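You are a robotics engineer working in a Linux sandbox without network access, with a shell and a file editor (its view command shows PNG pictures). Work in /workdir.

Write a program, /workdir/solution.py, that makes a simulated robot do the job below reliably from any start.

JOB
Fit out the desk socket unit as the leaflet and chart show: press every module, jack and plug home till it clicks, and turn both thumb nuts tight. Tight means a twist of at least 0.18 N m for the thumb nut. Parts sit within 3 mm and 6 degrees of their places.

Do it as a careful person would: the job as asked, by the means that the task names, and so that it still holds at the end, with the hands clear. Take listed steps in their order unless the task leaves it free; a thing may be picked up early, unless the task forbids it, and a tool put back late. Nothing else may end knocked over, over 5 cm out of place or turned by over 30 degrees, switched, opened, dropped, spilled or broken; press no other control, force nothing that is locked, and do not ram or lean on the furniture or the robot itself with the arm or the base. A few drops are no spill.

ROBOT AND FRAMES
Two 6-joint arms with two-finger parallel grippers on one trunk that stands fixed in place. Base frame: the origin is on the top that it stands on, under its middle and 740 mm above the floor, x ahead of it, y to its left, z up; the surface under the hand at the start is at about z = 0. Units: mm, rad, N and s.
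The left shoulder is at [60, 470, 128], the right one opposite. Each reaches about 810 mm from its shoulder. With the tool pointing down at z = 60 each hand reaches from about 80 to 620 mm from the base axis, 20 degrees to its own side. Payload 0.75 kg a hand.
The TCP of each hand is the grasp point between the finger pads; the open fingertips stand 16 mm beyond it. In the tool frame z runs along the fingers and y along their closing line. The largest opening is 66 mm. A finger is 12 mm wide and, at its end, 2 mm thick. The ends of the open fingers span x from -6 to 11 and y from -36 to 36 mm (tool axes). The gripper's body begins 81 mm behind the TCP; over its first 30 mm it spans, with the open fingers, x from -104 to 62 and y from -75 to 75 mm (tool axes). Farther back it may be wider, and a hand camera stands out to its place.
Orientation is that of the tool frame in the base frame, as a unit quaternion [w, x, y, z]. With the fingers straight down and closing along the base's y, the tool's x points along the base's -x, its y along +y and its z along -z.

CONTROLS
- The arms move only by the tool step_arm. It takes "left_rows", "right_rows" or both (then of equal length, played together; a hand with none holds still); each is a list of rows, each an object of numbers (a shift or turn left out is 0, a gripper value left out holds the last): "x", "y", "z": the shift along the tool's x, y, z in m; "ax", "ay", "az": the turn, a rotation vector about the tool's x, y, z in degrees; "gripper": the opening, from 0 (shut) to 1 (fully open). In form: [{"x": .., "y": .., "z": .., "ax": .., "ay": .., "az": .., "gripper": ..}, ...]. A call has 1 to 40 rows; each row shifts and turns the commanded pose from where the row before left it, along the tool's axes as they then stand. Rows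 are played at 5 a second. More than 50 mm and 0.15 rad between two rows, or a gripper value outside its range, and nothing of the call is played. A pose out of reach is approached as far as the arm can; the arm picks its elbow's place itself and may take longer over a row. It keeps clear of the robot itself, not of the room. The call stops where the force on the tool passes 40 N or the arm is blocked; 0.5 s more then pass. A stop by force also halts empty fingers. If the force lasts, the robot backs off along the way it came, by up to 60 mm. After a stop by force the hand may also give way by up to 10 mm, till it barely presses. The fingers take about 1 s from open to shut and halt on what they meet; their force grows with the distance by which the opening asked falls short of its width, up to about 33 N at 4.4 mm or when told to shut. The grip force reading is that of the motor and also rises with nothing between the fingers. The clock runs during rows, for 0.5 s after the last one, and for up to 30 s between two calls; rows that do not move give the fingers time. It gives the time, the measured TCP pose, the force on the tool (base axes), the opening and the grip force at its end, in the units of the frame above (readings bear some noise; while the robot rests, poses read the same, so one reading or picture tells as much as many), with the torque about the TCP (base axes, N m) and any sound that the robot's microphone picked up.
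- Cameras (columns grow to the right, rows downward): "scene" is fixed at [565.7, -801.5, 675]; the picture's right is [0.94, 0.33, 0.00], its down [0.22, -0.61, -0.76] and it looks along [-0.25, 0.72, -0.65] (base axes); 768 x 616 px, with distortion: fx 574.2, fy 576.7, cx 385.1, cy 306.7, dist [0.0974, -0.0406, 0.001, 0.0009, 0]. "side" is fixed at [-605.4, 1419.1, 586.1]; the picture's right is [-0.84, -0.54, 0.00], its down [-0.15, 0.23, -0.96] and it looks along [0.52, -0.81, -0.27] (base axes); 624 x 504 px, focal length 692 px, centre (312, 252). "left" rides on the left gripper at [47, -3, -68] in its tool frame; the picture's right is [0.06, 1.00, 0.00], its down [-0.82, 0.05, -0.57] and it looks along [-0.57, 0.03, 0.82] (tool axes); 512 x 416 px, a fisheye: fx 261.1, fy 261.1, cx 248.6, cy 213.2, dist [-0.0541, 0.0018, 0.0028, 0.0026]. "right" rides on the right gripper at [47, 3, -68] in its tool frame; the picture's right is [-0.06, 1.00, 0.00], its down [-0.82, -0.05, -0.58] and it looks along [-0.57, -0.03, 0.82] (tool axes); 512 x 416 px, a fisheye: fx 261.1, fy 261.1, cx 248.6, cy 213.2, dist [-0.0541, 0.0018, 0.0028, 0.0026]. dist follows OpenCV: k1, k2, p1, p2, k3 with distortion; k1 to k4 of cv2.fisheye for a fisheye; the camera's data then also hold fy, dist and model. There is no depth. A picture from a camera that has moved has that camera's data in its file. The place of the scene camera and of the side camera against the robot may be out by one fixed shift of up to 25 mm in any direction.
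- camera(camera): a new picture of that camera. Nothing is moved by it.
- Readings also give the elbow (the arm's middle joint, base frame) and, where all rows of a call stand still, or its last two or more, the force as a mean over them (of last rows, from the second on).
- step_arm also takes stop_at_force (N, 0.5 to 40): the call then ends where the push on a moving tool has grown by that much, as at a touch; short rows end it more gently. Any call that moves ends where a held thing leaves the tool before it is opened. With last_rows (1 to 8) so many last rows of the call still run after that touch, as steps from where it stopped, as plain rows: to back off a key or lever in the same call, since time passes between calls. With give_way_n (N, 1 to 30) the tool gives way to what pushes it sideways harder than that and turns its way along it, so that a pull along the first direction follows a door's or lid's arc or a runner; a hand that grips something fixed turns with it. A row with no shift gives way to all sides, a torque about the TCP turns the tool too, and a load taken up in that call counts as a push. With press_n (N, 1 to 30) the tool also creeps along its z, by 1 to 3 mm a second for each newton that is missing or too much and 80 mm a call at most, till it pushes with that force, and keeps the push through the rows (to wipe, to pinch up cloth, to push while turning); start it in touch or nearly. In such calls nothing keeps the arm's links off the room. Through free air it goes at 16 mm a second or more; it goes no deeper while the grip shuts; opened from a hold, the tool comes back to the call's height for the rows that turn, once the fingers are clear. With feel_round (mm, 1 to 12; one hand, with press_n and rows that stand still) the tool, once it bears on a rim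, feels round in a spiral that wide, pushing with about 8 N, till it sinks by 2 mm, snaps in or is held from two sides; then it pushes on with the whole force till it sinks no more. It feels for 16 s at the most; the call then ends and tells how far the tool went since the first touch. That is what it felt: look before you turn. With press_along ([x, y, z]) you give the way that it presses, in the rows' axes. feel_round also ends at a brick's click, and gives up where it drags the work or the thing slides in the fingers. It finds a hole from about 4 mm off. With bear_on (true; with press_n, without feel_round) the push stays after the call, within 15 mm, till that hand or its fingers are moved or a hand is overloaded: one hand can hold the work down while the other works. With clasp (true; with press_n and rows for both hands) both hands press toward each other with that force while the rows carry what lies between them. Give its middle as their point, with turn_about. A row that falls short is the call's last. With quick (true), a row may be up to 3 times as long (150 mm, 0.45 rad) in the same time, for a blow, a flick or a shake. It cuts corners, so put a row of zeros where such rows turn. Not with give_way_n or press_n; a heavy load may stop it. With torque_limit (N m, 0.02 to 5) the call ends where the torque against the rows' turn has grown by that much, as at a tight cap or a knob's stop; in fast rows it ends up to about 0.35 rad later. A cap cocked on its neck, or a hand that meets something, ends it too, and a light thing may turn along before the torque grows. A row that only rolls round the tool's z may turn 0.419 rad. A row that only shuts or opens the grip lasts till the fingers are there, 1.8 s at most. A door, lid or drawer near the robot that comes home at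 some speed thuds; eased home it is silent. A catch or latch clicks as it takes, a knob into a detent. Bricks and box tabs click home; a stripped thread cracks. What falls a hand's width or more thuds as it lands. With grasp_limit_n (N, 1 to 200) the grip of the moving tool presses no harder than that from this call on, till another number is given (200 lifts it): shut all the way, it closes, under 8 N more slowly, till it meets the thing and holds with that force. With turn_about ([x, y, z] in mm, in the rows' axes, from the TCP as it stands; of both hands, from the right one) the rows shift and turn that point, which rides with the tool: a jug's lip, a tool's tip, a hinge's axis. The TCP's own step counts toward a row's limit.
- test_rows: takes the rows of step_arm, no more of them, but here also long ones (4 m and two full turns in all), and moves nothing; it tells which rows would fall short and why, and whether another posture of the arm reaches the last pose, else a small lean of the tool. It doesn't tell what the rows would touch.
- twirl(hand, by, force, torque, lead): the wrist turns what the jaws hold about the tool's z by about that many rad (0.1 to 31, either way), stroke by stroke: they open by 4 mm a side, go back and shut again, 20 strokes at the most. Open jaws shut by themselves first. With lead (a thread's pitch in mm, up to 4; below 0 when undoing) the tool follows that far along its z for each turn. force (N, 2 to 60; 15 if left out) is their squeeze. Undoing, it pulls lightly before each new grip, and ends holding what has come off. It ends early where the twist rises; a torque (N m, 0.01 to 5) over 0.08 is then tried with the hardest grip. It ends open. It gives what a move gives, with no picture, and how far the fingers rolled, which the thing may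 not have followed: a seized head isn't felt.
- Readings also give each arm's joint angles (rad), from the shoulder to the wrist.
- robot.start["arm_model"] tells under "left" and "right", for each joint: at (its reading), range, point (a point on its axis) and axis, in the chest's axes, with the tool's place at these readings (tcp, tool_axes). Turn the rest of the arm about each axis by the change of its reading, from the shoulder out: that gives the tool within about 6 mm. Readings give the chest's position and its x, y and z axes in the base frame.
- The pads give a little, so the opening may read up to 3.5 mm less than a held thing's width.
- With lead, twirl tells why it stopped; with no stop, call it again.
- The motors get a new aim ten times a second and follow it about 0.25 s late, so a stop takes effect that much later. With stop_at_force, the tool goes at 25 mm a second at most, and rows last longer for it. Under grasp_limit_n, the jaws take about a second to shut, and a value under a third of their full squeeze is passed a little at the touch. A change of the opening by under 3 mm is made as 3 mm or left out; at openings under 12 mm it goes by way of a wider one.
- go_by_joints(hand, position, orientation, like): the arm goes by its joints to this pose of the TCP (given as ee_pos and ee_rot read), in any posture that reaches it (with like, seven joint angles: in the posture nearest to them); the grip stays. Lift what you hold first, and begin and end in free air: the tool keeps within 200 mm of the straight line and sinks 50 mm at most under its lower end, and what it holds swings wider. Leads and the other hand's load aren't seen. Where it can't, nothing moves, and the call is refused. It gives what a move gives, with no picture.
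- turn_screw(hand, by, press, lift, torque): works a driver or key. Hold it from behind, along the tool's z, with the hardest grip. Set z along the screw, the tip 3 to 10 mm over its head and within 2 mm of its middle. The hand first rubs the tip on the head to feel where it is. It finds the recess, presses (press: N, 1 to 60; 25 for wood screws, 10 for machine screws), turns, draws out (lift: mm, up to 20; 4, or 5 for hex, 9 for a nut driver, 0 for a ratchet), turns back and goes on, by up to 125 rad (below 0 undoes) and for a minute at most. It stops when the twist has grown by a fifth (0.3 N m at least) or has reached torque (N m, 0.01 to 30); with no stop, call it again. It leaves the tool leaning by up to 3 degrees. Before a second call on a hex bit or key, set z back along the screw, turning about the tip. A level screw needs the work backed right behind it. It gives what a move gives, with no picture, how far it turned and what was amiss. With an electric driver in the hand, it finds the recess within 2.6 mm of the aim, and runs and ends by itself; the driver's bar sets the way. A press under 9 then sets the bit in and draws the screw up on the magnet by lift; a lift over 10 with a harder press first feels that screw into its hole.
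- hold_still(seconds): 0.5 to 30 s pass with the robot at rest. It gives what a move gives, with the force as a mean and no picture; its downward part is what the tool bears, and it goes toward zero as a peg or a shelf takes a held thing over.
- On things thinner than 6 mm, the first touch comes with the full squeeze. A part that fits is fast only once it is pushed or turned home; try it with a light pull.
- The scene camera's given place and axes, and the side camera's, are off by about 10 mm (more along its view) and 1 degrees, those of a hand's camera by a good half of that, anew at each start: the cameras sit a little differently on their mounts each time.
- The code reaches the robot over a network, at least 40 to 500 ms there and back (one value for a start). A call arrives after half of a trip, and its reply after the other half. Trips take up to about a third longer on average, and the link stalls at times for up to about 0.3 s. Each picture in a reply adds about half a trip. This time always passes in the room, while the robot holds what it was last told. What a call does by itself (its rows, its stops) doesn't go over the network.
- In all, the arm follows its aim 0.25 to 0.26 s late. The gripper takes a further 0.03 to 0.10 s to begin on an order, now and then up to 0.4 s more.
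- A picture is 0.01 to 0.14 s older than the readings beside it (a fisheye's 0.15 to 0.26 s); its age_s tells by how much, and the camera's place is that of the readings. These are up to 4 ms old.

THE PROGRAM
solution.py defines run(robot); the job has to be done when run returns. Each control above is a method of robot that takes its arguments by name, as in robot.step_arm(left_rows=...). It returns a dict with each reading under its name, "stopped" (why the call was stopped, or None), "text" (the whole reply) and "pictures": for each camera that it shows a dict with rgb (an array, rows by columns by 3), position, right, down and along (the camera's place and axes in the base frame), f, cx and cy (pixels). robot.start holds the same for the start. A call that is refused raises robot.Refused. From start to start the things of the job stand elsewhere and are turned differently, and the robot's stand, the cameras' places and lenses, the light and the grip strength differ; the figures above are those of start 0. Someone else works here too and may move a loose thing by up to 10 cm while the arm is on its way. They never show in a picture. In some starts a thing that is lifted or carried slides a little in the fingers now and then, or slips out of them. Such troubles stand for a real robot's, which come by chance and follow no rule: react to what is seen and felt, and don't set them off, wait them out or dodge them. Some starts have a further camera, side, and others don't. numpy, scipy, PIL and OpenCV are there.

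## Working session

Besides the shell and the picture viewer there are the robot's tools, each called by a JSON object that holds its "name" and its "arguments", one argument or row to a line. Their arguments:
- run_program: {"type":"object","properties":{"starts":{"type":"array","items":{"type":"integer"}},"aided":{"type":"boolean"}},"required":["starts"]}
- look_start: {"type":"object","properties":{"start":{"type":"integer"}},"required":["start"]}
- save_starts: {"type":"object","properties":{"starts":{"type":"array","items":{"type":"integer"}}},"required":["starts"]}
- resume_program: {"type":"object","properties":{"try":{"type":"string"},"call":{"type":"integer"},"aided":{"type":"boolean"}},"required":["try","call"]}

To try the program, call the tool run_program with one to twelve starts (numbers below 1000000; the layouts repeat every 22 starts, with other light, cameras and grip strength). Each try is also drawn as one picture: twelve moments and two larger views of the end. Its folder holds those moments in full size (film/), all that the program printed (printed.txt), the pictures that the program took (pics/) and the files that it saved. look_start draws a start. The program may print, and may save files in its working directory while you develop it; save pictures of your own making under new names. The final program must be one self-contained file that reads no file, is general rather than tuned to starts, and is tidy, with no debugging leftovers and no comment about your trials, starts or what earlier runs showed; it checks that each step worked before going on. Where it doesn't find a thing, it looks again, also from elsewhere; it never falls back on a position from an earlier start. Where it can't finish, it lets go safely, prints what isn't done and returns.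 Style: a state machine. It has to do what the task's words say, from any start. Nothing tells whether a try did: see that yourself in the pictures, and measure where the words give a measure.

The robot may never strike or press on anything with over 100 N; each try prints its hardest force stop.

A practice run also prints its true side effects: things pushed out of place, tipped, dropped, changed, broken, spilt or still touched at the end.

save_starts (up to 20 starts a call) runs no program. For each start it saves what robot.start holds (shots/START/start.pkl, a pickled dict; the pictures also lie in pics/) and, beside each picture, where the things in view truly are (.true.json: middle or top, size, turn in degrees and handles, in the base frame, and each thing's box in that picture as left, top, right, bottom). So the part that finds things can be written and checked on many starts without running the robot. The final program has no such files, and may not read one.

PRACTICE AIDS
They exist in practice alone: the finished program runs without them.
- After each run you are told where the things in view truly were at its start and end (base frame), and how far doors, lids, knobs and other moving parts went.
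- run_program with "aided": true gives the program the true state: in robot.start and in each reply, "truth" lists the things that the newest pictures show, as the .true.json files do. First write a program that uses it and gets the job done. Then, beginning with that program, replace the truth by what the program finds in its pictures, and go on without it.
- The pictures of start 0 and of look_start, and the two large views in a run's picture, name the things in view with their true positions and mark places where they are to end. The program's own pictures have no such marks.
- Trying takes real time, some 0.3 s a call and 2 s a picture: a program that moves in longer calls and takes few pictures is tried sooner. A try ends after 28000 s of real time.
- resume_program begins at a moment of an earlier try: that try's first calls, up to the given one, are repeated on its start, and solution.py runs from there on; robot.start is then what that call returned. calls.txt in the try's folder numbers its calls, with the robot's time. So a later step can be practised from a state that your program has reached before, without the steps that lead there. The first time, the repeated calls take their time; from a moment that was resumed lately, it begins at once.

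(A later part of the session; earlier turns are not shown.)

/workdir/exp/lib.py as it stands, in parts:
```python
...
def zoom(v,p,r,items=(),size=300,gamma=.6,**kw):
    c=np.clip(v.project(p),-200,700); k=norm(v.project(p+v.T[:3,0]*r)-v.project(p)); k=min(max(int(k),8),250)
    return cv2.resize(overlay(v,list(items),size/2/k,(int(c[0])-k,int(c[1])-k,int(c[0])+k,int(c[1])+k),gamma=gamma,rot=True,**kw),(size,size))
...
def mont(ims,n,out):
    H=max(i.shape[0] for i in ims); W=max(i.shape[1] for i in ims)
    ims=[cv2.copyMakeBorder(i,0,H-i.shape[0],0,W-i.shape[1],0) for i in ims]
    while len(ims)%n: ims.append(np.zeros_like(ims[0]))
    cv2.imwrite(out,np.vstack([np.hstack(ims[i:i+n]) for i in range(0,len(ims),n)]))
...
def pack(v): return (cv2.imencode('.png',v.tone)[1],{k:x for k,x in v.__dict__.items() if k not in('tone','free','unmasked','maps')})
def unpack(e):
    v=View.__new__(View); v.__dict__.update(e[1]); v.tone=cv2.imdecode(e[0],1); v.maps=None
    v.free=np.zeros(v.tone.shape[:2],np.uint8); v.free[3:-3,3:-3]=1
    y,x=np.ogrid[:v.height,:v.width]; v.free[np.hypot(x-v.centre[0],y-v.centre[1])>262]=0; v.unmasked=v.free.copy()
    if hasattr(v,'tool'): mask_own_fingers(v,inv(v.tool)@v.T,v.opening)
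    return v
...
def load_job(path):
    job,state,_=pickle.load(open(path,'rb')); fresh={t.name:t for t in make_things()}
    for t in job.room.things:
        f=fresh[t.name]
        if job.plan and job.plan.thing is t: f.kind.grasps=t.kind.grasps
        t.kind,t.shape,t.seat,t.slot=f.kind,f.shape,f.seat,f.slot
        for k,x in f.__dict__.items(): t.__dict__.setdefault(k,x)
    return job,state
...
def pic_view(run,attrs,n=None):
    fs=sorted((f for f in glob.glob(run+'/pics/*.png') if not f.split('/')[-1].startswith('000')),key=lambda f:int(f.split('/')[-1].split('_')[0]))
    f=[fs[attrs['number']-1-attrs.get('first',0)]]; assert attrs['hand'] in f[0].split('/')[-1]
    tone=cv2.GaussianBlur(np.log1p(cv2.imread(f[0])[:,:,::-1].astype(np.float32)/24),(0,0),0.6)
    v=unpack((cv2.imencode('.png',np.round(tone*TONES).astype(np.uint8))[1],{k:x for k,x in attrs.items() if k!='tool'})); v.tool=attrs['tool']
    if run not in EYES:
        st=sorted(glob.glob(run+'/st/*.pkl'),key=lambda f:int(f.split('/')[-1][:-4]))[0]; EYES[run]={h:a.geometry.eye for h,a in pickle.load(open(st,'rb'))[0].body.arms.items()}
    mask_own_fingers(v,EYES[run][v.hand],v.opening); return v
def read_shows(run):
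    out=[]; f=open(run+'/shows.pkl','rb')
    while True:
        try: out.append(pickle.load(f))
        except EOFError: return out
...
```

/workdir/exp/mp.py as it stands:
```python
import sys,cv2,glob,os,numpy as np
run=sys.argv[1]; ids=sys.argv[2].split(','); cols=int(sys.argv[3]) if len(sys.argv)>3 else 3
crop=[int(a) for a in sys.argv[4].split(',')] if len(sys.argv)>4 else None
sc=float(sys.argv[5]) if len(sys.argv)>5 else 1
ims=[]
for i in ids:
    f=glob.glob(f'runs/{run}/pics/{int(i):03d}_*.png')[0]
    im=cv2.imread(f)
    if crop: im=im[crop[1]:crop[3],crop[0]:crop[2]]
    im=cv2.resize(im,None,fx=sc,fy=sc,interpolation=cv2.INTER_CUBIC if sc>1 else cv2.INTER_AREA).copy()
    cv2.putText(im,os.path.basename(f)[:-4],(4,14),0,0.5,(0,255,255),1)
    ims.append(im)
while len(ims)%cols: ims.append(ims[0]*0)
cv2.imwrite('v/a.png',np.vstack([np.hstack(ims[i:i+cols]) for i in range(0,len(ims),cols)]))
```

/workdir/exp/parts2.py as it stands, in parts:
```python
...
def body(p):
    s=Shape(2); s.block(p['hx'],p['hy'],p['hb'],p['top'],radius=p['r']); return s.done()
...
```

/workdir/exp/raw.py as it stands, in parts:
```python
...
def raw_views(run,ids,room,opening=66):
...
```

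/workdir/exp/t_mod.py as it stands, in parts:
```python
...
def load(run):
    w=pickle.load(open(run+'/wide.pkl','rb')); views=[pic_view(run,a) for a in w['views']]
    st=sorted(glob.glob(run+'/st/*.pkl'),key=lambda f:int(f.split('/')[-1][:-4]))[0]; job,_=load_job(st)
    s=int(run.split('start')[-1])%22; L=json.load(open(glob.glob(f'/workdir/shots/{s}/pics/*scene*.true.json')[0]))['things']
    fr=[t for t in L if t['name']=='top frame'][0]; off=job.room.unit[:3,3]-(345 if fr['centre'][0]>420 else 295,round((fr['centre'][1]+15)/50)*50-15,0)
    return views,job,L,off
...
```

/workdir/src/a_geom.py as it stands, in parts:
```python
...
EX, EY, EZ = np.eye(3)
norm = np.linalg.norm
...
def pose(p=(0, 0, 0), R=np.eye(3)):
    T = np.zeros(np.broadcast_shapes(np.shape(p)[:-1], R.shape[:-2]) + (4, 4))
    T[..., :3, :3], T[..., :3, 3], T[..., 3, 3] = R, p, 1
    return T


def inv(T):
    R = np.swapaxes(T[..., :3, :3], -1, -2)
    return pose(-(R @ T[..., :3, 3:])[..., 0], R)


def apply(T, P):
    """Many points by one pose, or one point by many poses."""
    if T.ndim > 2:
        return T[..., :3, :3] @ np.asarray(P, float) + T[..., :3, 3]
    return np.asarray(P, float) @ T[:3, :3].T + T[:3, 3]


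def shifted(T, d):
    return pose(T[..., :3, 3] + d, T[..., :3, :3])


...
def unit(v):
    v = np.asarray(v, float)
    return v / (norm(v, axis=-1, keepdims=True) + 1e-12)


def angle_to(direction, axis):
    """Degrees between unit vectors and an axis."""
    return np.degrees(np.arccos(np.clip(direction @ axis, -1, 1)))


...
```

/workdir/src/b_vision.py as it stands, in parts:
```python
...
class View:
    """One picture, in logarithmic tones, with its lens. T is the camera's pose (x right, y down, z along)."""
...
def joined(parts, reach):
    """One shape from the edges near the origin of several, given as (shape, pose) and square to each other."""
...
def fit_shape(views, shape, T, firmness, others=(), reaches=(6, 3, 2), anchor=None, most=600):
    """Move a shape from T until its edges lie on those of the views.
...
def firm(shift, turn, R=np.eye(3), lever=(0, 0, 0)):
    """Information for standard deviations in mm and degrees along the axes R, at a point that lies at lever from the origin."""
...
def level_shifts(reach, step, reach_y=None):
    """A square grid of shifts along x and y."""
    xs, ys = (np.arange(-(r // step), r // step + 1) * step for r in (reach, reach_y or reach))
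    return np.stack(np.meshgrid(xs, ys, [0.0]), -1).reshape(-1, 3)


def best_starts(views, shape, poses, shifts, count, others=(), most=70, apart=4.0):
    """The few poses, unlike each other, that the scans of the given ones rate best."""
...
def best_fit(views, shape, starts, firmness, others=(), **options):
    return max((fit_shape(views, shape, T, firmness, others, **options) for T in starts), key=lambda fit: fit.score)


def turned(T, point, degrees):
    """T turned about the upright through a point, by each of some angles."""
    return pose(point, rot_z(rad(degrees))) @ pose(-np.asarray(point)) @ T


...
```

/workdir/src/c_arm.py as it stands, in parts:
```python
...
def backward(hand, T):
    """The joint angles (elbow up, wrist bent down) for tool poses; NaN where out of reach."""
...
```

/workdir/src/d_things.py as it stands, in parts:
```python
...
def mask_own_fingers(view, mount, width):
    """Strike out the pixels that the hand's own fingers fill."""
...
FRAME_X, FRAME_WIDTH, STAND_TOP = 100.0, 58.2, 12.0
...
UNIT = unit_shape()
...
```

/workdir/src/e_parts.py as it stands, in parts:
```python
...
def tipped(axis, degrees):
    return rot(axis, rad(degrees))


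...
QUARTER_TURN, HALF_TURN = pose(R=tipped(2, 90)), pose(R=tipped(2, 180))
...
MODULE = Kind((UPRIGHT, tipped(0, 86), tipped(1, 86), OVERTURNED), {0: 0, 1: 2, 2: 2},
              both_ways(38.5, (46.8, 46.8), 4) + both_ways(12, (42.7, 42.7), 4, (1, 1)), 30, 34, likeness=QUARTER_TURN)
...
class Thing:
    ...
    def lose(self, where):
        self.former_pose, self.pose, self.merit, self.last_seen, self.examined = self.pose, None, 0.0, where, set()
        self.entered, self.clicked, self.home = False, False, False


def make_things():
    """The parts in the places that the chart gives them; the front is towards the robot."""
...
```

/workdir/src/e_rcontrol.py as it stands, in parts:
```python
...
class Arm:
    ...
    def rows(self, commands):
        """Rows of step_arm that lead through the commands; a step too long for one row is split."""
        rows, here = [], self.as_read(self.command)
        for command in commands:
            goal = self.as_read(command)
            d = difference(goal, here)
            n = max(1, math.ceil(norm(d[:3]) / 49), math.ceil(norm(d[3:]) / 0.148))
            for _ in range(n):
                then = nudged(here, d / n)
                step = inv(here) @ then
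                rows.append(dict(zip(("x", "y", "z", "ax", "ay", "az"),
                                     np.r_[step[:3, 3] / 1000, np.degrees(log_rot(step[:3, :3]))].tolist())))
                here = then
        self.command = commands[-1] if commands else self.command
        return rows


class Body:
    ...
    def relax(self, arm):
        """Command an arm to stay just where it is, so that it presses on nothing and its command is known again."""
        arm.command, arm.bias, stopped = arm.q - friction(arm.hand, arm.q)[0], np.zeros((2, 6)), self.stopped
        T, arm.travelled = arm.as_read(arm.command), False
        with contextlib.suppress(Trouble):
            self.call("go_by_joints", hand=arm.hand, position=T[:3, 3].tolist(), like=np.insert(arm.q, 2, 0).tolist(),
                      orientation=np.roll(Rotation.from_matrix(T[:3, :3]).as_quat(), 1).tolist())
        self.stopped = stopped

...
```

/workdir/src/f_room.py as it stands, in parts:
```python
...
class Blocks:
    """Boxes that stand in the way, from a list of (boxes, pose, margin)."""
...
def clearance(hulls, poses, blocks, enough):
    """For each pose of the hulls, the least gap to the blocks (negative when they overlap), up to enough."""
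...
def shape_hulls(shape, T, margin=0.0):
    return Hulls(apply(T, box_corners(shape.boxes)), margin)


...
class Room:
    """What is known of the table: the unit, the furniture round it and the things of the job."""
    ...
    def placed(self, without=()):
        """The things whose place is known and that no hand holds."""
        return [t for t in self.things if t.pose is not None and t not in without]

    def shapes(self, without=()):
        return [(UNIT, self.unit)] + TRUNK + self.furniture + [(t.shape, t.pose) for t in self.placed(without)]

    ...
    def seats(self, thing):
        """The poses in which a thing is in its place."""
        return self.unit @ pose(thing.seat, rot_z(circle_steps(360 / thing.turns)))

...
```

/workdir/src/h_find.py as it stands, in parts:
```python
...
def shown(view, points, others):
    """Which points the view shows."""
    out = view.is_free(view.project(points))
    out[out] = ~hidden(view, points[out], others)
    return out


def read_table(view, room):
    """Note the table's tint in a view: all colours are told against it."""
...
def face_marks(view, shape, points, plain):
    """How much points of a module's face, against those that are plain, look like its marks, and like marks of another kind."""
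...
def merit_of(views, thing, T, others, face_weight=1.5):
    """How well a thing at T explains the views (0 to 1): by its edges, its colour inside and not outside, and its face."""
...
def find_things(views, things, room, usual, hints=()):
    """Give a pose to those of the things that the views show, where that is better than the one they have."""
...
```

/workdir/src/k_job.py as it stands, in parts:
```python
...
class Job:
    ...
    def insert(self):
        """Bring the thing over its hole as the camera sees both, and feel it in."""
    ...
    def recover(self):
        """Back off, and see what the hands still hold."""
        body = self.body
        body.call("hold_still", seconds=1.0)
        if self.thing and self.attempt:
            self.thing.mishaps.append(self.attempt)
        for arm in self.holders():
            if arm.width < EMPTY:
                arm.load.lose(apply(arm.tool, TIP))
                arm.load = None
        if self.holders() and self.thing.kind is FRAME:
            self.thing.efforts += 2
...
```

```bash
cd /workdir; awk '$2>890 && $2<1060' runs/045_start126/calls.txt | sed 's/step_arm/S/;s/go_by_joints/G/;s/camera/C/;s/hold_still/H/;s/ s / /' | tr '\n' ';'; echo; tail -3 runs/045_start126/calls.txt; python - <<'E'
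import sys; sys.path.insert(0,'exp')
from lib import *
import json
job,state=load_job('runs/044_start120/st/66.pkl'); g=job.body.arms['left'].geometry
for i in (451,457,459,462,464,466,477,485,491,493,508,515):
    d=json.load(open(glob.glob(f'runs/045_start126/pics/{i:03d}_*.json')[0])); d['rgb']=np.zeros((416,512,3),np.uint8); v=View(d); u,_,vt=np.linalg.svd(v.T[:3,:3]); v.T[:3,:3]=u@vt
    T=v.T@inv(g.given_mount); print(i,backward('left',T),T[:3,3],T[:3,2])
E
```

```text
391 890.8 S;392 891.7 G;393 893.5 S;394 893.6 C;395 895.8 S;396 900.5 S;397 904.6 S;398 904.7 C;399 904.9 C;400 911.4 S;401 916.1 S;402 916.9 G;403 918.7 S;404 918.8 C;405 920.8 S;406 921.6 G;407 923.2 H;408 925.6 S;409 928.3 S;410 928.4 C;411 934.5 S;412 934.6 C;413 961.3 S;414 961.4 C;415 968.4 S;416 968.5 C;417 1000.8 S;418 1000.9 C;419 1015.9 S;420 1017.7 H;421 1020.1 S;422 1022.1 S;423 1022.9 G;424 1024.5 H;425 1027.0 S;426 1030.2 S;427 1030.2 C;428 1034.0 S;429 1034.8 G;430 1035.6 S;431 1036.4 G;432 1038.0 H;433 1040.4 S;434 1043.2 S;435 1043.3 C;436 1044.5 C;437 1046.3 H;438 1047.1 G;439 1049.5 S;440 1051.6 S;441 1051.7 C;442 1057.1 S;443 1057.2 C;
744 1567.5 s hold_still
745 1569.9 s step_arm
746 1573.3 s step_arm
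451 [ 0.9   0.14  1.81 -0.02  1.2  -0.62] [296.52 176.43 105.93] [ 0.01  0.02 -1.  ]
457 [ 1.11  0.28  1.6  -0.38  1.55 -0.92] [291.12 167.02 130.54] [ 0.22  0.4  -0.89]
459 [0.64 0.24 1.73 0.4  1.38 1.04] [309.4  186.91 107.21] [-0.37 -0.2  -0.91]
462 [ 0.79  0.08  1.88  0.06  1.18 -1.34] [306.85 205.66 107.17] [-0.04 -0.03 -1.  ]
464 [0.78 0.09 1.88 0.18 1.14 1.74] [300.04 186.95 108.23] [-0.09 -0.14 -0.99]
466 [ 0.27 -0.38  2.45  0.68  1.13  0.93] [239.02 302.92 121.63] [-0.11 -0.56 -0.82]
477 [ 1.26 -0.07  2.35 -0.1   1.65 -0.03] [115.57 357.41  96.51] [-0.12  0.7  -0.7 ]
485 [ 0.9  -0.07  2.35  0.04  1.66  0.11] [130.55 368.56  97.97] [-0.47  0.54 -0.7 ]
491 [ 0.85 -0.17  2.3   0.09  1.71  0.33] [136.55 356.58 122.52] [-0.48  0.42 -0.77]
493 [ 1.14 -0.5   2.41  0.25  1.23  2.12] [ 98.97 274.78 125.27] [-0.2  -0.11 -0.97]
508 [ 1.19 -0.08  2.36 -0.07  1.65 -0.01] [117.82 363.6   96.38] [-0.2   0.69 -0.7 ]
515 [ 0.9  -0.08  2.35  0.04  1.66  0.11] [129.85 369.69  98.21] [-0.47  0.54 -0.7 ]
```

View /workdir/runs/045_start126/film.png

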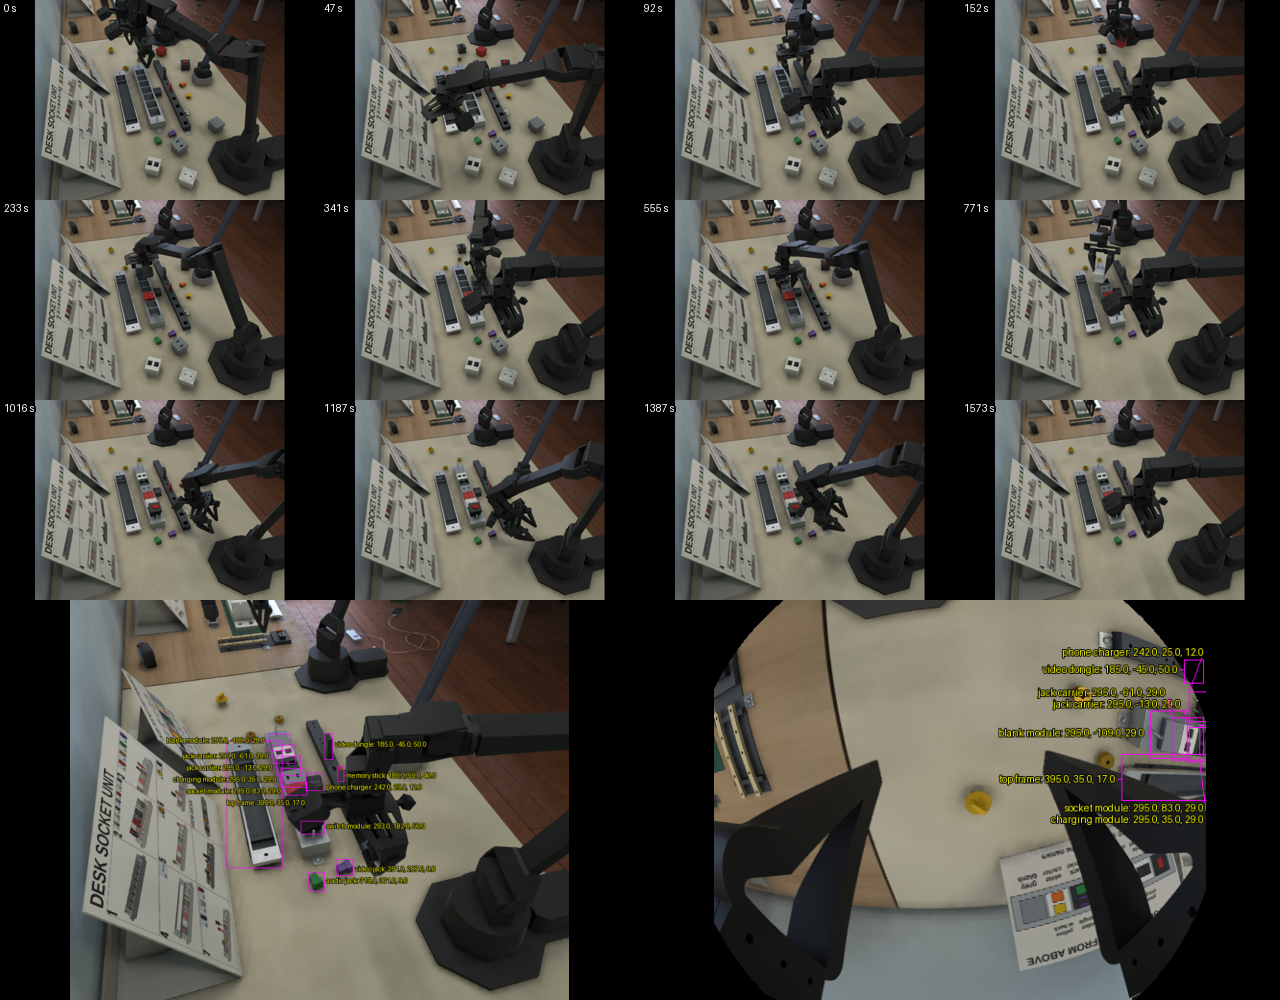

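```bash
cd /workdir; python exp/mp.py 045_start126 317,328,330,335,346,348,350,353,361,363,365,374,380,389,451,457,459,462,464,466,477,485,491,493 6 100,40,400,300 0.8 2>&1 | tail -2
```

```text
(no output)
```

View /workdir/v/a.png

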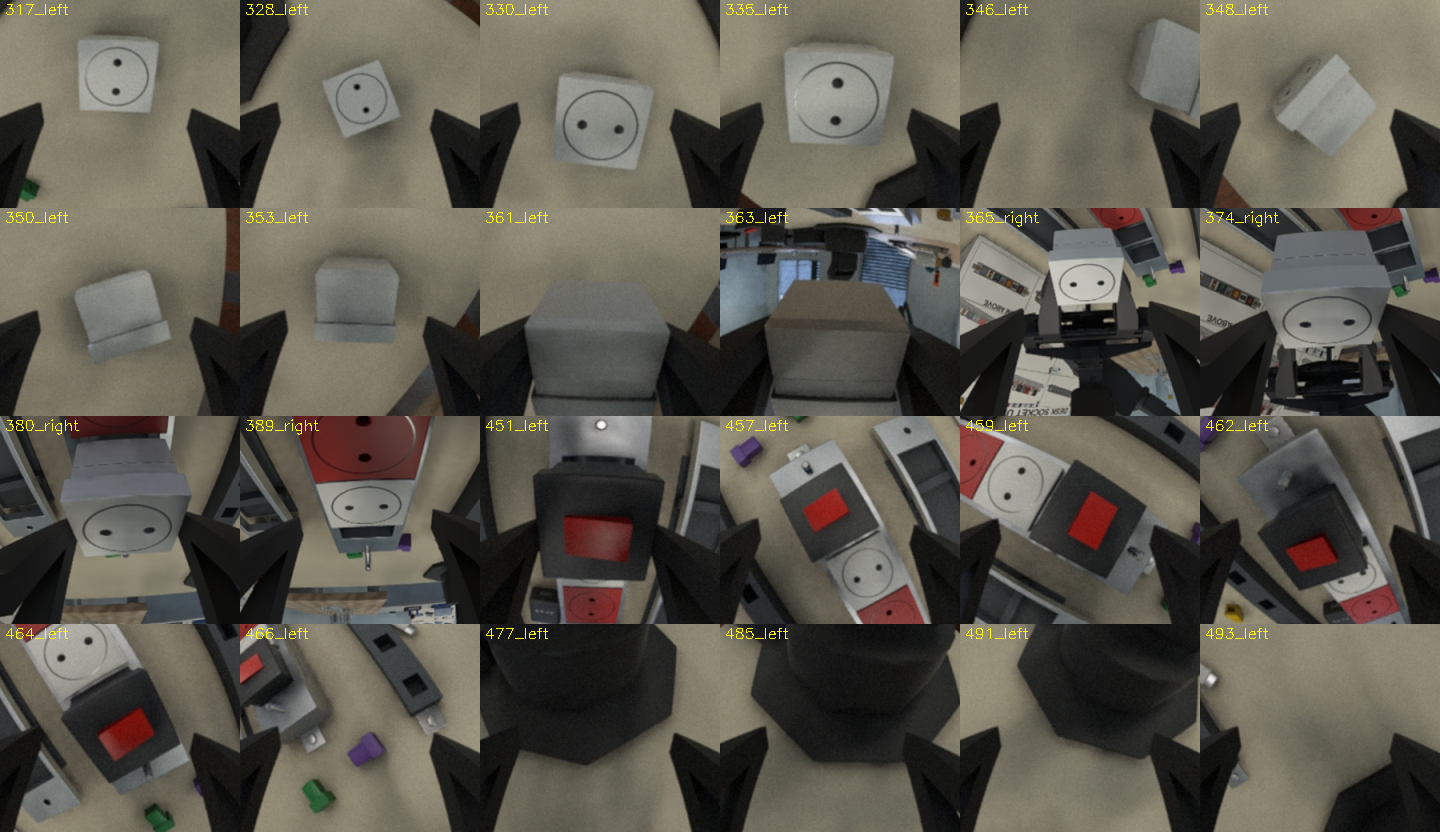

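```bash
cd /workdir; cat > exp/tcross.py <<'E'
import sys; sys.path.insert(0,'exp')
from lib import *
def stat(view,thing,T,radius=17):
    marked, grid = thing.shape.faces[0][2], level_shifts(17, 1)
    grid = grid[norm(grid, axis=1) < radius]
    points = apply(T, grid + EZ * marked[0, 2])
    seen = shown(view, points, [])
    marks = face_marks(view, thing.shape, points, norm(grid, axis=1) > 14)[0] * seen
    if seen.mean() < 0.8 or marks.sum() < 20: return None
    return np.cov(grid.T, aweights=marks).diagonal() @ (1, -1, 0) / (marked.var(0) @ (1, -1, 0))
TH={t.name:t for t in make_things()}; rows=[]
for r in sorted(glob.glob('runs/03[589]_start*')+glob.glob('runs/044*'))[int(sys.argv[1])::2]:
    if not os.path.exists(r+'/shows.pkl') or not os.path.isdir(r+'/st'): continue
    for s in read_shows(r):
        t=TH[s['name']]
        if t.kind is not MODULE or t.turns==4 or s['tag'] not in('load','seated','offered') or s['T'] is None: continue
        T=s['T']; a=angle_to(unit(s['view']['T'][:3,3]-apply(T,EZ*42)),T[:3,2])
        if a>70 or (a<42 and s['tag']!='offered'): continue
        try: v=pic_view(r,s['view'])
        except Exception as e: continue
        rows.append((r[5:],s['n'],s['tag'],t.name,a,stat(v,t,T),stat(v,t,T@QUARTER_TURN)))
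pickle.dump(rows,open(f'v/cross{sys.argv[1]}.pkl','wb'))
E
cat > exp/t126.py <<'E'
import sys; sys.path.insert(0,'exp'); sys.path.insert(0,'.')
import exp.raw as R
from exp.raw import *
room=Room(make_things()); room.unit=pose((295,35,0)); room.unexplored=[]
for t in room.things[1:7]: t.pose,t.home=room.seats(t)[0],True
vs=raw_views('045_start126',[457,459,462,464,466],room)
pickle.dump([pack(v) for v in vs],open('v/126.pkl','wb'))
s=room.things[0]; s.offered=True
for n in (2,4):
    s.lose(np.array([297.,176,90])); find_things(vs[:n],[s],room,False,[]); print(n,'%.2f'%s.merit,s.entered,None if s.pose is None else (s.middle,s.pose[:3,2]))
others=room.shapes([s])
print([(round(float(merit_of([v],s,s.pose,others)),2),round(float(merit_of([v],s,s.pose,others,0)),2),round(float(fit_shape([v],s.shape,s.pose,firm(.7,.2),others,reaches=(3,)).score),2)) for v in vs[:4]])
mont([zoom(v,np.array([293,182,56.]),50,[(s.shape,s.pose)],size=300) for v in vs[:4]],4,'v/a.png')
E
(timeout 170 python exp/tcross.py 0; timeout 100 python exp/tcross.py 1) & timeout 200 python exp/t126.py; wait
```

```text
457 unit fit 0.46 [  23.29 -145.98   13.02]
459 unit fit 0.34 [ 4.75  2.55 13.16]
462 unit fit 0.42 [ 15.67 -55.     4.01]
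464 unit fit 0.55 [7.67 1.83 5.98]
466 unit fit 0.44 [ 5.1   5.57 16.07]
2 0.52 False (array([282.17, 329.41,  23.14]), array([-1.  ,  0.06,  0.07]))
4 0.53 False (array([196.27, 128.87,  24.11]), array([-0.,  0.,  1.]))
[(0.55, 0.55, 0.28), (0.62, 0.62, 0.34), (0.57, 0.57, 0.33), (0.6, 0.6, 0.33)]
```

View /workdir/v/a.png

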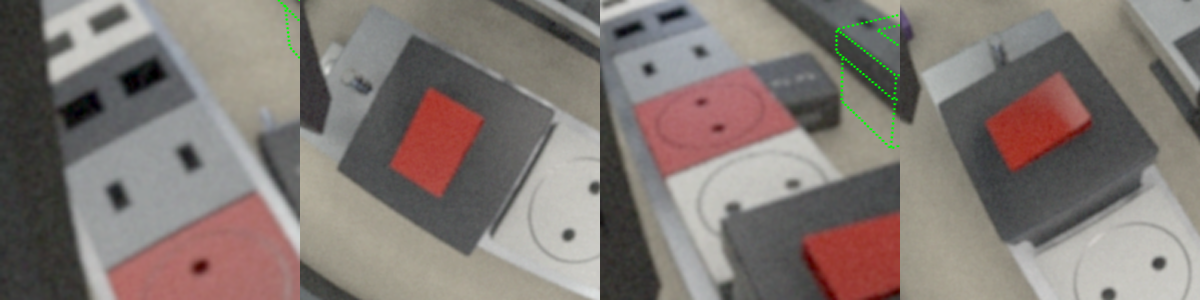

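```bash
cd /workdir; cat > exp/t126.py <<'E'
from exp.lib import *
import json
room=Room(make_things()); room.unit=pose((295,35,0)); room.unexplored=[]
for t in room.things[1:7]: t.pose,t.home=room.seats(t)[0],True
room.things[1].pose=room.things[1].pose@QUARTER_TURN
s=room.things[0]; s.offered=True
T={t.name:t for t in room.things}
T['top frame'].pose=room.unit@pose((FRAME_X,0,STAND_TOP))
if not os.path.exists('v/126b.pkl'):
  whole=joined([(UNIT,pose())]+[(t.shape,inv(room.unit)@t.pose) for t in room.placed()],900)
  vs=[]
  for i in (457,459,462,464,466):
    f=glob.glob(f'runs/045_start126/pics/{i:03d}_*.png')[0]; d=json.load(open(f[:-4]+'.json')); d['rgb']=cv2.imread(f)[:,:,::-1]
    v=View(d); v.hand='left'; v.number=i; v.opening=66; v.unmasked=v.free.copy(); v.limbs=[]
    eye=pose((47,-3,-68),np.array([[0.06,1,0],[-0.82,0.05,-0.57],[-0.57,0.03,0.82]]).T); u,_,vt=np.linalg.svd(eye[:3,:3]); eye[:3,:3]=u@vt
    mask_own_fingers(v,eye,66); v.tool=v.T@inv(eye)
    poses=[shifted(S,(6,3,z)) for z in (4,9,14) for S in turned(room.unit,np.array([295,150,30.]),np.arange(-6,7,1.5))]
    fit=best_fit([v],whole,best_starts([v],whole,poses,level_shifts(14,2),6,most=200),firm(20,4),reaches=(8,5,3,2),most=400)
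    print(i,'%.2f'%fit.score,apply(fit.T,(0,140,40))-apply(room.unit,(0,140,40)))
    D=room.unit@inv(fit.T); v.T=D@v.T; v.tool=D@v.tool; read_table(v,room); vs.append(v)
  pickle.dump([pack(v) for v in vs],open('v/126b.pkl','wb'))
vs=[unpack(e) for e in pickle.load(open('v/126b.pkl','rb'))]
G=find_things.__globals__; f0=G['settle_loose']; seen=[]
def sl(views,thing,starts,others):
    fit=f0(views,thing,starts,others)
    if fit.T is not None: seen.append((fit.merit,fit.score,apply(fit.T,thing.shape.middle),fit.T[:3,2]))
    return fit
G['settle_loose']=sl
for n in (2,4):
    seen.clear(); s.lose(np.array([297.,176,90])); s.former_pose=None; find_things(vs[:n],[s],room,False,[]); print(n,'%.2f'%s.merit,s.entered,None if s.pose is None else (s.middle,s.pose[:3,2]))
    for r in sorted(seen,key=lambda r:-r[0])[:4]: print('    %.2f %.2f'%r[:2],r[2],r[3])
others=room.shapes([s])
fit=max((fit_shape(vs[:4],s.shape,pose((293,182,32))@pose(R=tipped(0,a)),firm(4,9),others,(6,4,2.5),most=300) for a in (-10,0,10)),key=lambda f:f.score); P=fit.T; print('true',fit.score,apply(P,s.shape.middle),P[:3,2],clearance(shape_hulls(s.shape,pose()),P[None],Blocks([(a.boxes,b,0) for a,b in others]),3))
print([(round(float(merit_of([v],s,P,others)),2),round(float(merit_of([v],s,P,others,0)),2),round(float(fit_shape([v],s.shape,P,firm(.7,.2),others,reaches=(3,)).score),2)) for v in vs[:4]])
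mont([zoom(v,np.array([293,182,56.]),50,[(s.shape,P)],size=300) for v in vs[:4]],4,'v/a.png')
E
timeout 250 python exp/t126.py; python - <<'E'
import pickle,numpy as np
rows=pickle.load(open('v/cross0.pkl','rb'))+pickle.load(open('v/cross1.pkl','rb'))
for lo,hi in ((0,42),(42,50),(50,55),(55,60),(60,65),(65,70)):
    R=[r for r in rows if lo<=r[4]<hi]; a=np.array([r[5] for r in R if r[5] is not None]); b=np.array([r[6] for r in R if r[6] is not None])
    print(lo,hi,len(R),len(a),'right: min',np.sort(a)[:4].round(2),' turned: <-0.45 %.2f'%((b<-.45).mean() if len(b) else 0),np.sort(b)[-4:].round(2))
for r in rows:
    if r[5] is not None and r[5]<-0.2: print(r)
E
```

```text
457 0.41 [3.92 2.89 8.11]
459 0.59 [1.88 2.75 8.8 ]
462 0.59 [3.6  7.86 7.78]
464 0.66 [2.18 0.7  8.69]
466 0.54 [0.13 5.05 4.41]
2 0.64 False (array([290.05, 187.06,  39.48]), array([-0.1 ,  0.08,  0.99]))
    0.63 0.26 [54.85 27.74 24.  ] [ 0. -0. -1.]
    0.61 0.35 [290.05 187.06  39.48] [-0.1   0.08  0.99]
    0.57 0.44 [284.6  176.08  27.93] [-0. -0. -1.]
    0.57 0.45 [284.59 176.06  27.88] [-0. -0. -1.]
4 0.50 False (array([52.21, 26.44, 30.4 ]), array([-0.16, -0.14,  0.98]))
    0.60 0.31 [61.09 38.94 34.06] [ 0.16  0.21 -0.97]
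    0.59 0.28 [53.61 29.57 30.38] [0.8  0.6  0.07]
    0.58 0.29 [61.1  38.62 34.03] [ 0.16  0.2  -0.97]
    0.57 0.25 [55.76 27.11 30.45] [-0.02  1.    0.07]
true 0.34809471273639675 [292.47 182.02  55.21] [-0.02  0.04  1.  ] [-1.67]
[(0.65, 0.65, 0.48), (0.65, 0.65, 0.47), (0.6, 0.6, 0.38), (0.63, 0.64, 0.39)]
0 42 2 2 right: min [-1.83  1.11]  turned: <-0.45 0.50 [-1.11  1.83]
42 50 55 55 right: min [0.45 0.55 0.7  0.71]  turned: <-0.45 1.00 [-0.71 -0.7  -0.55 -0.45]
50 55 2 2 right: min [0.72 0.73]  turned: <-0.45 1.00 [-0.73 -0.72]
55 60 8 8 right: min [0.16 0.2  0.21 0.21]  turned: <-0.45 0.12 [-0.21 -0.21 -0.2  -0.16]
60 65 14 14 right: min [0.04 0.08 0.21 0.25]  turned: <-0.45 0.71 [-0.25 -0.21 -0.08 -0.04]
65 70 0 0 right: min []  turned: <-0.45 0.00 []
('039_start99', 324, 'offered', 'switch', np.float64(23.554067240503947), np.float64(-1.8345436175377225), np.float64(1.8345436175377232))
```

View /workdir/v/a.png

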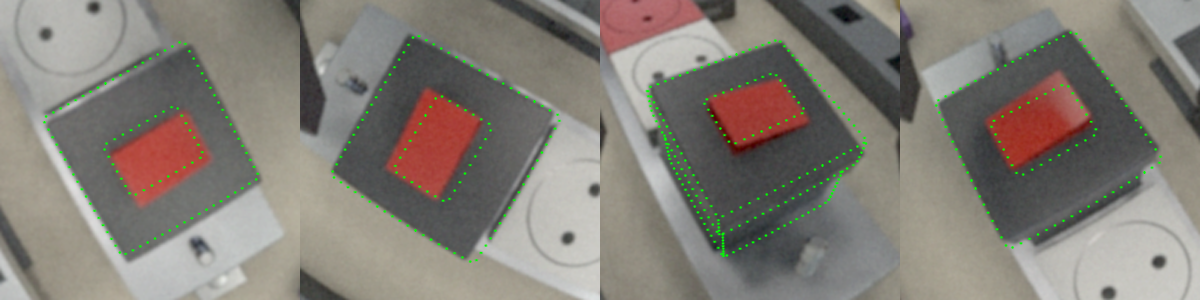

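```bash
cd /workdir && cmp solution.py old/solution_GOOD_045.py && echo same && wc -l solution.py && ls runs 2>/dev/null | tail -5; ls; cat exp/ends.py | head -40
```

```text
same
2950 solution.py
045_start131
045_start132
045_start133
045_start134
045_start135
build.py
exp
lg
old
pics
runs
shots
solution.py
src
src_v1
start0
util.py
v
import sys,glob,cv2,numpy as np
runs=sys.argv[1:]
ims=[]
for r in runs:
    f=sorted(glob.glob(f'runs/{r}/film/*'))[-1]
    im=cv2.imread(f)
    c=im[85:215,200:440]
    c=cv2.resize(c,None,fx=2.6,fy=2.6,interpolation=cv2.INTER_CUBIC)
    cv2.putText(c,r,(4,16),0,.55,(0,0,255),2)
    ims.append(c)
while len(ims)%2: ims.append(ims[0]*0)
cv2.imwrite('v/a.png',np.vstack([np.hstack(ims[i:i+2]) for i in range(0,len(ims),2)]))
```

```bash
cd /workdir && grep -n "def crosswise" -A45 src/h_find.py; grep -n "def settle_loose" -A110 src/h_find.py
```

```text
100:def crosswise(view, thing, T):
101-    """Whether a module shows its marks a quarter turn from the way that they would lie at T."""
102-    if thing.kind is not MODULE or thing.turns == 4 or angle_to(unit(view.T[:3, 3] - apply(T, EZ * 42)), T[:3, 2]) > 50:
103-        return False
104-    marked, grid = thing.shape.faces[0][2], level_shifts(17, 1)
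105-    grid = grid[norm(grid, axis=1) < 17]
106-    points = apply(T, grid + EZ * marked[0, 2])
107-    seen = shown(view, points, [])
108-    marks = face_marks(view, thing.shape, points, norm(grid, axis=1) > 14)[0] * seen
109-    if seen.mean() < 0.8 or marks.sum() < 20:
110-        return False
111-    return np.cov(grid.T, aweights=marks).diagonal() @ (1, -1, 0) / (marked.var(0) @ (1, -1, 0)) < -0.45
112-
113-
114-def face_error(view, shape, T, others):
115-    """How unlike a module's upper face is to what the view shows, and how much the view counts.
116-
117-    Marks where it should be plain count in full; a hole that is not dark counts less, as light may fall into it."""
118-    normal, plain, marked = max(shape.faces, key=lambda face: T[2, :3] @ face[0])
119-    plain, marked = apply(T, plain), apply(T, marked)
120-    squareness = T[:3, :3] @ normal @ unit(view.T[:3, 3] - plain.mean(0))
121-    points = np.concatenate([plain, marked])
122-    seen = shown(view, points, others)
123-    if squareness < 0.5 or seen.mean() < 0.7:
124-        return 0.0, 0.0
125-    marked = np.flatnonzero(seen) >= len(plain)
126-    wanted, unwanted = face_marks(view, shape, points[seen], ~marked)
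127-    missing = max(0.6 - wanted[marked].mean(), 0) if marked.any() else 0
128-    return (unwanted + wanted * ~marked).mean() + missing / 6, squareness ** 8
129-
130-
131-def merit_of(views, thing, T, others, face_weight=1.5):
132-    """How well a thing at T explains the views (0 to 1): by its edges, its colour inside and not outside, and its face."""
133-    shape, merits, weights, faces = thing.shape, [0.0], [3.0], [(0.0, 0.01)]
134-    for view in views:
135-        own = fit_shape([view], shape, T, firm(0.7, 0.2), others, reaches=(3,), most=200)
136-        inner = apply(own.T, shape.inner)
137-        inner = view.project(inner[shown(view, inner, others)])
138-        if own.seen < 8 or len(inner) < 10:
139-            continue
140-        outline = view.project(apply(own.T, shape.corners))
141-        ways = rot_z(circle_steps(10))[:, :2, 0]
142-        ring = outline[(outline @ ways.T).argmax(0)] + 3.5 * ways
143-        ring = np.concatenate([ring * k + np.roll(ring, 1, 0) * (1 - k) for k in (0.2, 0.5, 0.8)])
144-        shares, outside = colour_shares(view, inner), colour_shares(view, ring)[thing.colour]
145-        inside = shares[thing.colour] + shape.rocker * shares["red"]
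172:def settle_loose(views, thing, starts, others):
173-    """As settle, with less merit for a thing that would lie partly inside the table or, unless upright, inside another.
174-
175-    The trunk's shape is too rough to tell by."""
176-    fit = settle(views, thing, starts, others)
177-    if fit.merit > 0:
178-        blocks = Blocks([slab(0)] + [(shape.boxes, T, 0) for shape, T in others if fit.T[2, 2] < 0.85 and shape not in dict(TRUNK)])
179-        fit.merit -= 0.1 * (clearance(shape_hulls(thing.shape, pose()), fit.T[None], blocks, 0)[0] < -4)
180-    return fit
181-
182-
183-def fit_in_hole(views, thing, bottom, heights, others):
184-    """Fit a thing that stands in a hole, at one of some heights over the pose bottom or near the first. Sets the fit's merit."""
185-    poses = shifted(bottom, np.outer(heights, EZ))
186-    starts = [poses[0]] + best_starts(views, thing.shape, poses, level_shifts(0.5, 0.5), 3, others, 150, 2)
187-    fits = [fit_shape(views, thing.shape, T, firm((0.4, 0.4, 0.3 + 1.7 * (len(poses) > 1)), 1.2), others, (4, 3, 2), most=300) for T in starts]
188-    for fit in fits:
189-        fit.merit = merit_of(views, thing, fit.T, others)
190-    return max(fits, key=lambda fit: fit.merit + fit.score + 0.04 * (fit is fits[0]))
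191-
192-
193-SURE, CREDIBLE, LIKELY = 0.7, 0.62, 0.5
194-LEANS = [np.eye(3)] + [tipped(axis, degrees) for axis in (0, 1) for degrees in (-12, 12)]
195-STEEP_LEANS = [tipped(axis, degrees) for axis in (0, 1) for degrees in (-40, 40)]
196-
197-
198-def colour_heart(views, thing, spot, others):
199-    """The middle of the space near a spot that the views agree to have a thing's colour, or None."""
200-    points = (level_shifts(thing.shape.radius + 6, 3)[:, None] + np.outer(np.arange(0, spot[2] + 50, 3), EZ)).reshape(-1, 3) + spot * (1, 1, 0)
201-    seen = np.array([shown(view, points, others) for view in views])
202-    shares = np.array([colour_shares(view, view.project(points))[thing.colour] for view in views])
203-    inside = (np.where(seen, shares, 1).min(0) > 0.4) & (seen.sum(0) > 1)
204-    return points[inside].mean(0) if inside.sum() > 15 else None
205-
206-
207-def fit_rests(views, thing, rests, leans, place, shifts, others):
208-    """The best fit of a thing in some ways of lying, in any direction. place gives the pose to search from for each orientation."""
209-    best, shape = Fit(None), thing.shape
210-    unlikely = 0.02 if not shape.faces else 0.1 if thing.last_seen is None else 0.06
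211-    for R in rests:
212-        span = 360 / thing.turns if abs(R[2, 2]) > 0.99 else 360
213-        poses = [place(yaw @ lean @ R) for yaw in rot_z(rad(np.arange(0, span, 12.0))) for lean in leans]
214-        fit = settle_loose(views, thing, best_starts(views[:3], shape, poses, shifts, 3 if len(rests) == 1 else 5, others, 100), others)
215-        if thing.kind.likeness is not None and fit.merit > 0:
216-            fit = max(fit, settle_loose(views, thing, [fit.T @ thing.kind.likeness], others), key=lambda f: f.merit)
217-        fit.merit -= unlikely * (R is not thing.kind.rests[0])
218-        best = max(best, fit, key=lambda f: f.merit)
219-    return best
220-
221-
222-def examine(views, thing, spot, others, usual):
223-    """The best fit of a thing about a spot: lying in its usual way; else in any other, or propped up at any height."""
224-    views, shape, rests = good_views(views, spot + EZ * 12, others, 4), thing.shape, thing.kind.rests
225-    others = [(s, T) for s, T in others if norm(apply(T, s.middle) - spot) < s.radius + 130]
226-    key = (usual, *np.round(spot / 10), *(view.number for view in views[:2]))
227-    if key in thing.examined or not views:
228-        return Fit(None)
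229-    thing.examined.add(key)
230-    best = fit_rests(views, thing, rests[:1] if usual else rests, LEANS[:1] if usual or shape.faces else LEANS,
231-                     lambda R: shifted(thing.resting(R), spot), level_shifts(8 + shape.radius / 6, 2.5), others)
232-    cluttered = np.ptp(terrain(level_shifts(shape.radius, 4) + spot, others)) > 0
233-    heart = None if usual or best.merit > SURE or not cluttered else colour_heart(views, thing, spot, others)
234-    if heart is not None:
235-        line = unit(sum(unit(view.T[:3, 3] - heart) for view in views[:3]))
236-        shifts = (level_shifts(5, 2.5)[:, None] + np.outer(np.arange(-10, 11, 4), line)).reshape(-1, 3)
237-        for leans in (LEANS, STEEP_LEANS):
238-            if best.merit < SURE:
239-                propped = fit_rests(views, thing, rests, leans, lambda R: pose(heart - R @ shape.middle, R), shifts, others)
240-                propped.merit -= 0.02
241-                best = max(best, propped, key=lambda f: f.merit)
242-    return best
243-
244-
245-def find_in_holes(views, thing, room, usual):
246-    """Look for a thing in its slot of the rack, where a tall one may also lean, and in its seat if it has been there."""
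247-    others = room.shapes([thing])
248-    holes = [(room.unit @ thing.slot, [0])] if thing.slot is not None else []
249-    holes += [(room.seats(thing)[0], thing.heights)] if thing.offered else []
250-    for bottom, heights in holes:
251-        near = good_views(views, apply(bottom, EZ * thing.shape.hi[2]), others, 4)
252-        fit = fit_in_hole(near, thing, bottom, heights, others)
253-        if fit.merit > CREDIBLE and thing.merit < SURE:
254-            thing.pose, thing.merit, thing.entered = fit.T, max(fit.merit, SURE), len(heights) > 1
255-        elif len(heights) == 1 and near and not usual and thing.pose is None and thing.kind is not JACK:
256-            mouth, leans = lifted(bottom, thing.kind.depth + 2), [tipped(axis, degrees) for axis in (0, 1) for degrees in (-24, -16, -8, 8, 16, 24)]
257-            poses = [mouth @ pose(R=lean) @ pose(-EZ * thing.kind.depth) for lean in leans]
258-            fit = settle(near, thing, best_starts(near, thing.shape, poses, level_shifts(3, 1.5), 3, others, 100), others)
259-            if fit.merit > CREDIBLE:
260-                thing.pose, thing.merit = fit.T, fit.merit
261-
262-
263-def rating(fit, thing):
264-    """(merit, pose, thing), with more merit where the thing was last seen, and less elsewhere and near places that have proved empty."""
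265-    middle = apply(fit.T, thing.shape.middle)
266-    misses = sum(norm(middle - point) < 40 for point in thing.empty_places)
267-    nearness = 0 if thing.last_seen is None else 0.05 if norm((middle - thing.last_seen)[:2]) < 25 else -0.06
268-    return max(fit.merit + nearness - 0.04 * misses, LIKELY), fit.T, thing
269-
270-
271-def find_things(views, things, room, usual, hints=()):
272-    """Give a pose to those of the things that the views show, where that is better than the one they have."""
273-    fixed, votes = room.shapes([t for t in room.things if not (t.home or t.kind is FRAME)]), {}
274-    for thing in things:
275-        find_in_holes(views, thing, room, usual)
276-    for large, colour in itertools.product((True, False), COLOURS):
277-        group = [t for t in things if t.merit < SURE and t.colour == colour and bool(t.shape.faces) == large]
278-        if not group:
279-            continue
280-        if large not in votes:
281-            votes[large] = Votes(views, fixed, room.unit, 36 if large else 6)
282-        taken = [(t.shape, t.pose) for t in room.placed(group) if t.kind is not FRAME and (not t.home or t.colour == colour not in NEUTRAL)]
```

```bash
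cd /workdir && ls runs | tail -14; python exp/ends.py 045_start124 045_start125 045_start127 045_start128 045_start129 045_start130 && cp v/a.png v/e1.png && python exp/ends.py 045_start131 045_start132 045_start133 045_start134 045_start135 && cp v/a.png v/e2.png; cat exp/nuts.py
```

```text
044_start112
044_start120
045_start124
045_start125
045_start126
045_start127
045_start128
045_start129
045_start130
045_start131
045_start132
045_start133
045_start134
045_start135
import sys,glob,cv2,os,numpy as np
ims=[]
for run in sys.argv[1:]:
    L=[l.split() for l in open(f'runs/{run}/calls.txt')]
    fs=sorted((f for f in glob.glob(f'runs/{run}/pics/*.json') if not os.path.basename(f).startswith('000')),key=lambda f:int(os.path.basename(f).split('_')[0]))
    k=0; n=0; got=[]
    T=float(L[-1][1])
    for l in L:
        if l[3]=='camera':
            if n>=17 and float(l[1])>0.45*T: got.append((n,float(l[1]),fs[k]))
            k+=1; n=0
        else: n+=1
    print(run,[(n,t) for n,t,f in got])
    for n,t,f in got:
        im=cv2.imread(f[:-5]+'.png')[130:290,170:330]
        im=cv2.resize(im,None,fx=1.3,fy=1.3,interpolation=cv2.INTER_CUBIC)
        cv2.putText(im,'%s %.0f n%d'%(run[-3:],t,n),(3,14),0,.5,(0,0,255),2); ims.append(im)
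while len(ims)%6: ims.append(ims[0]*0)
cv2.imwrite('v/a.png',np.vstack([np.hstack(ims[i:i+6]) for i in range(0,len(ims),6)]))
```

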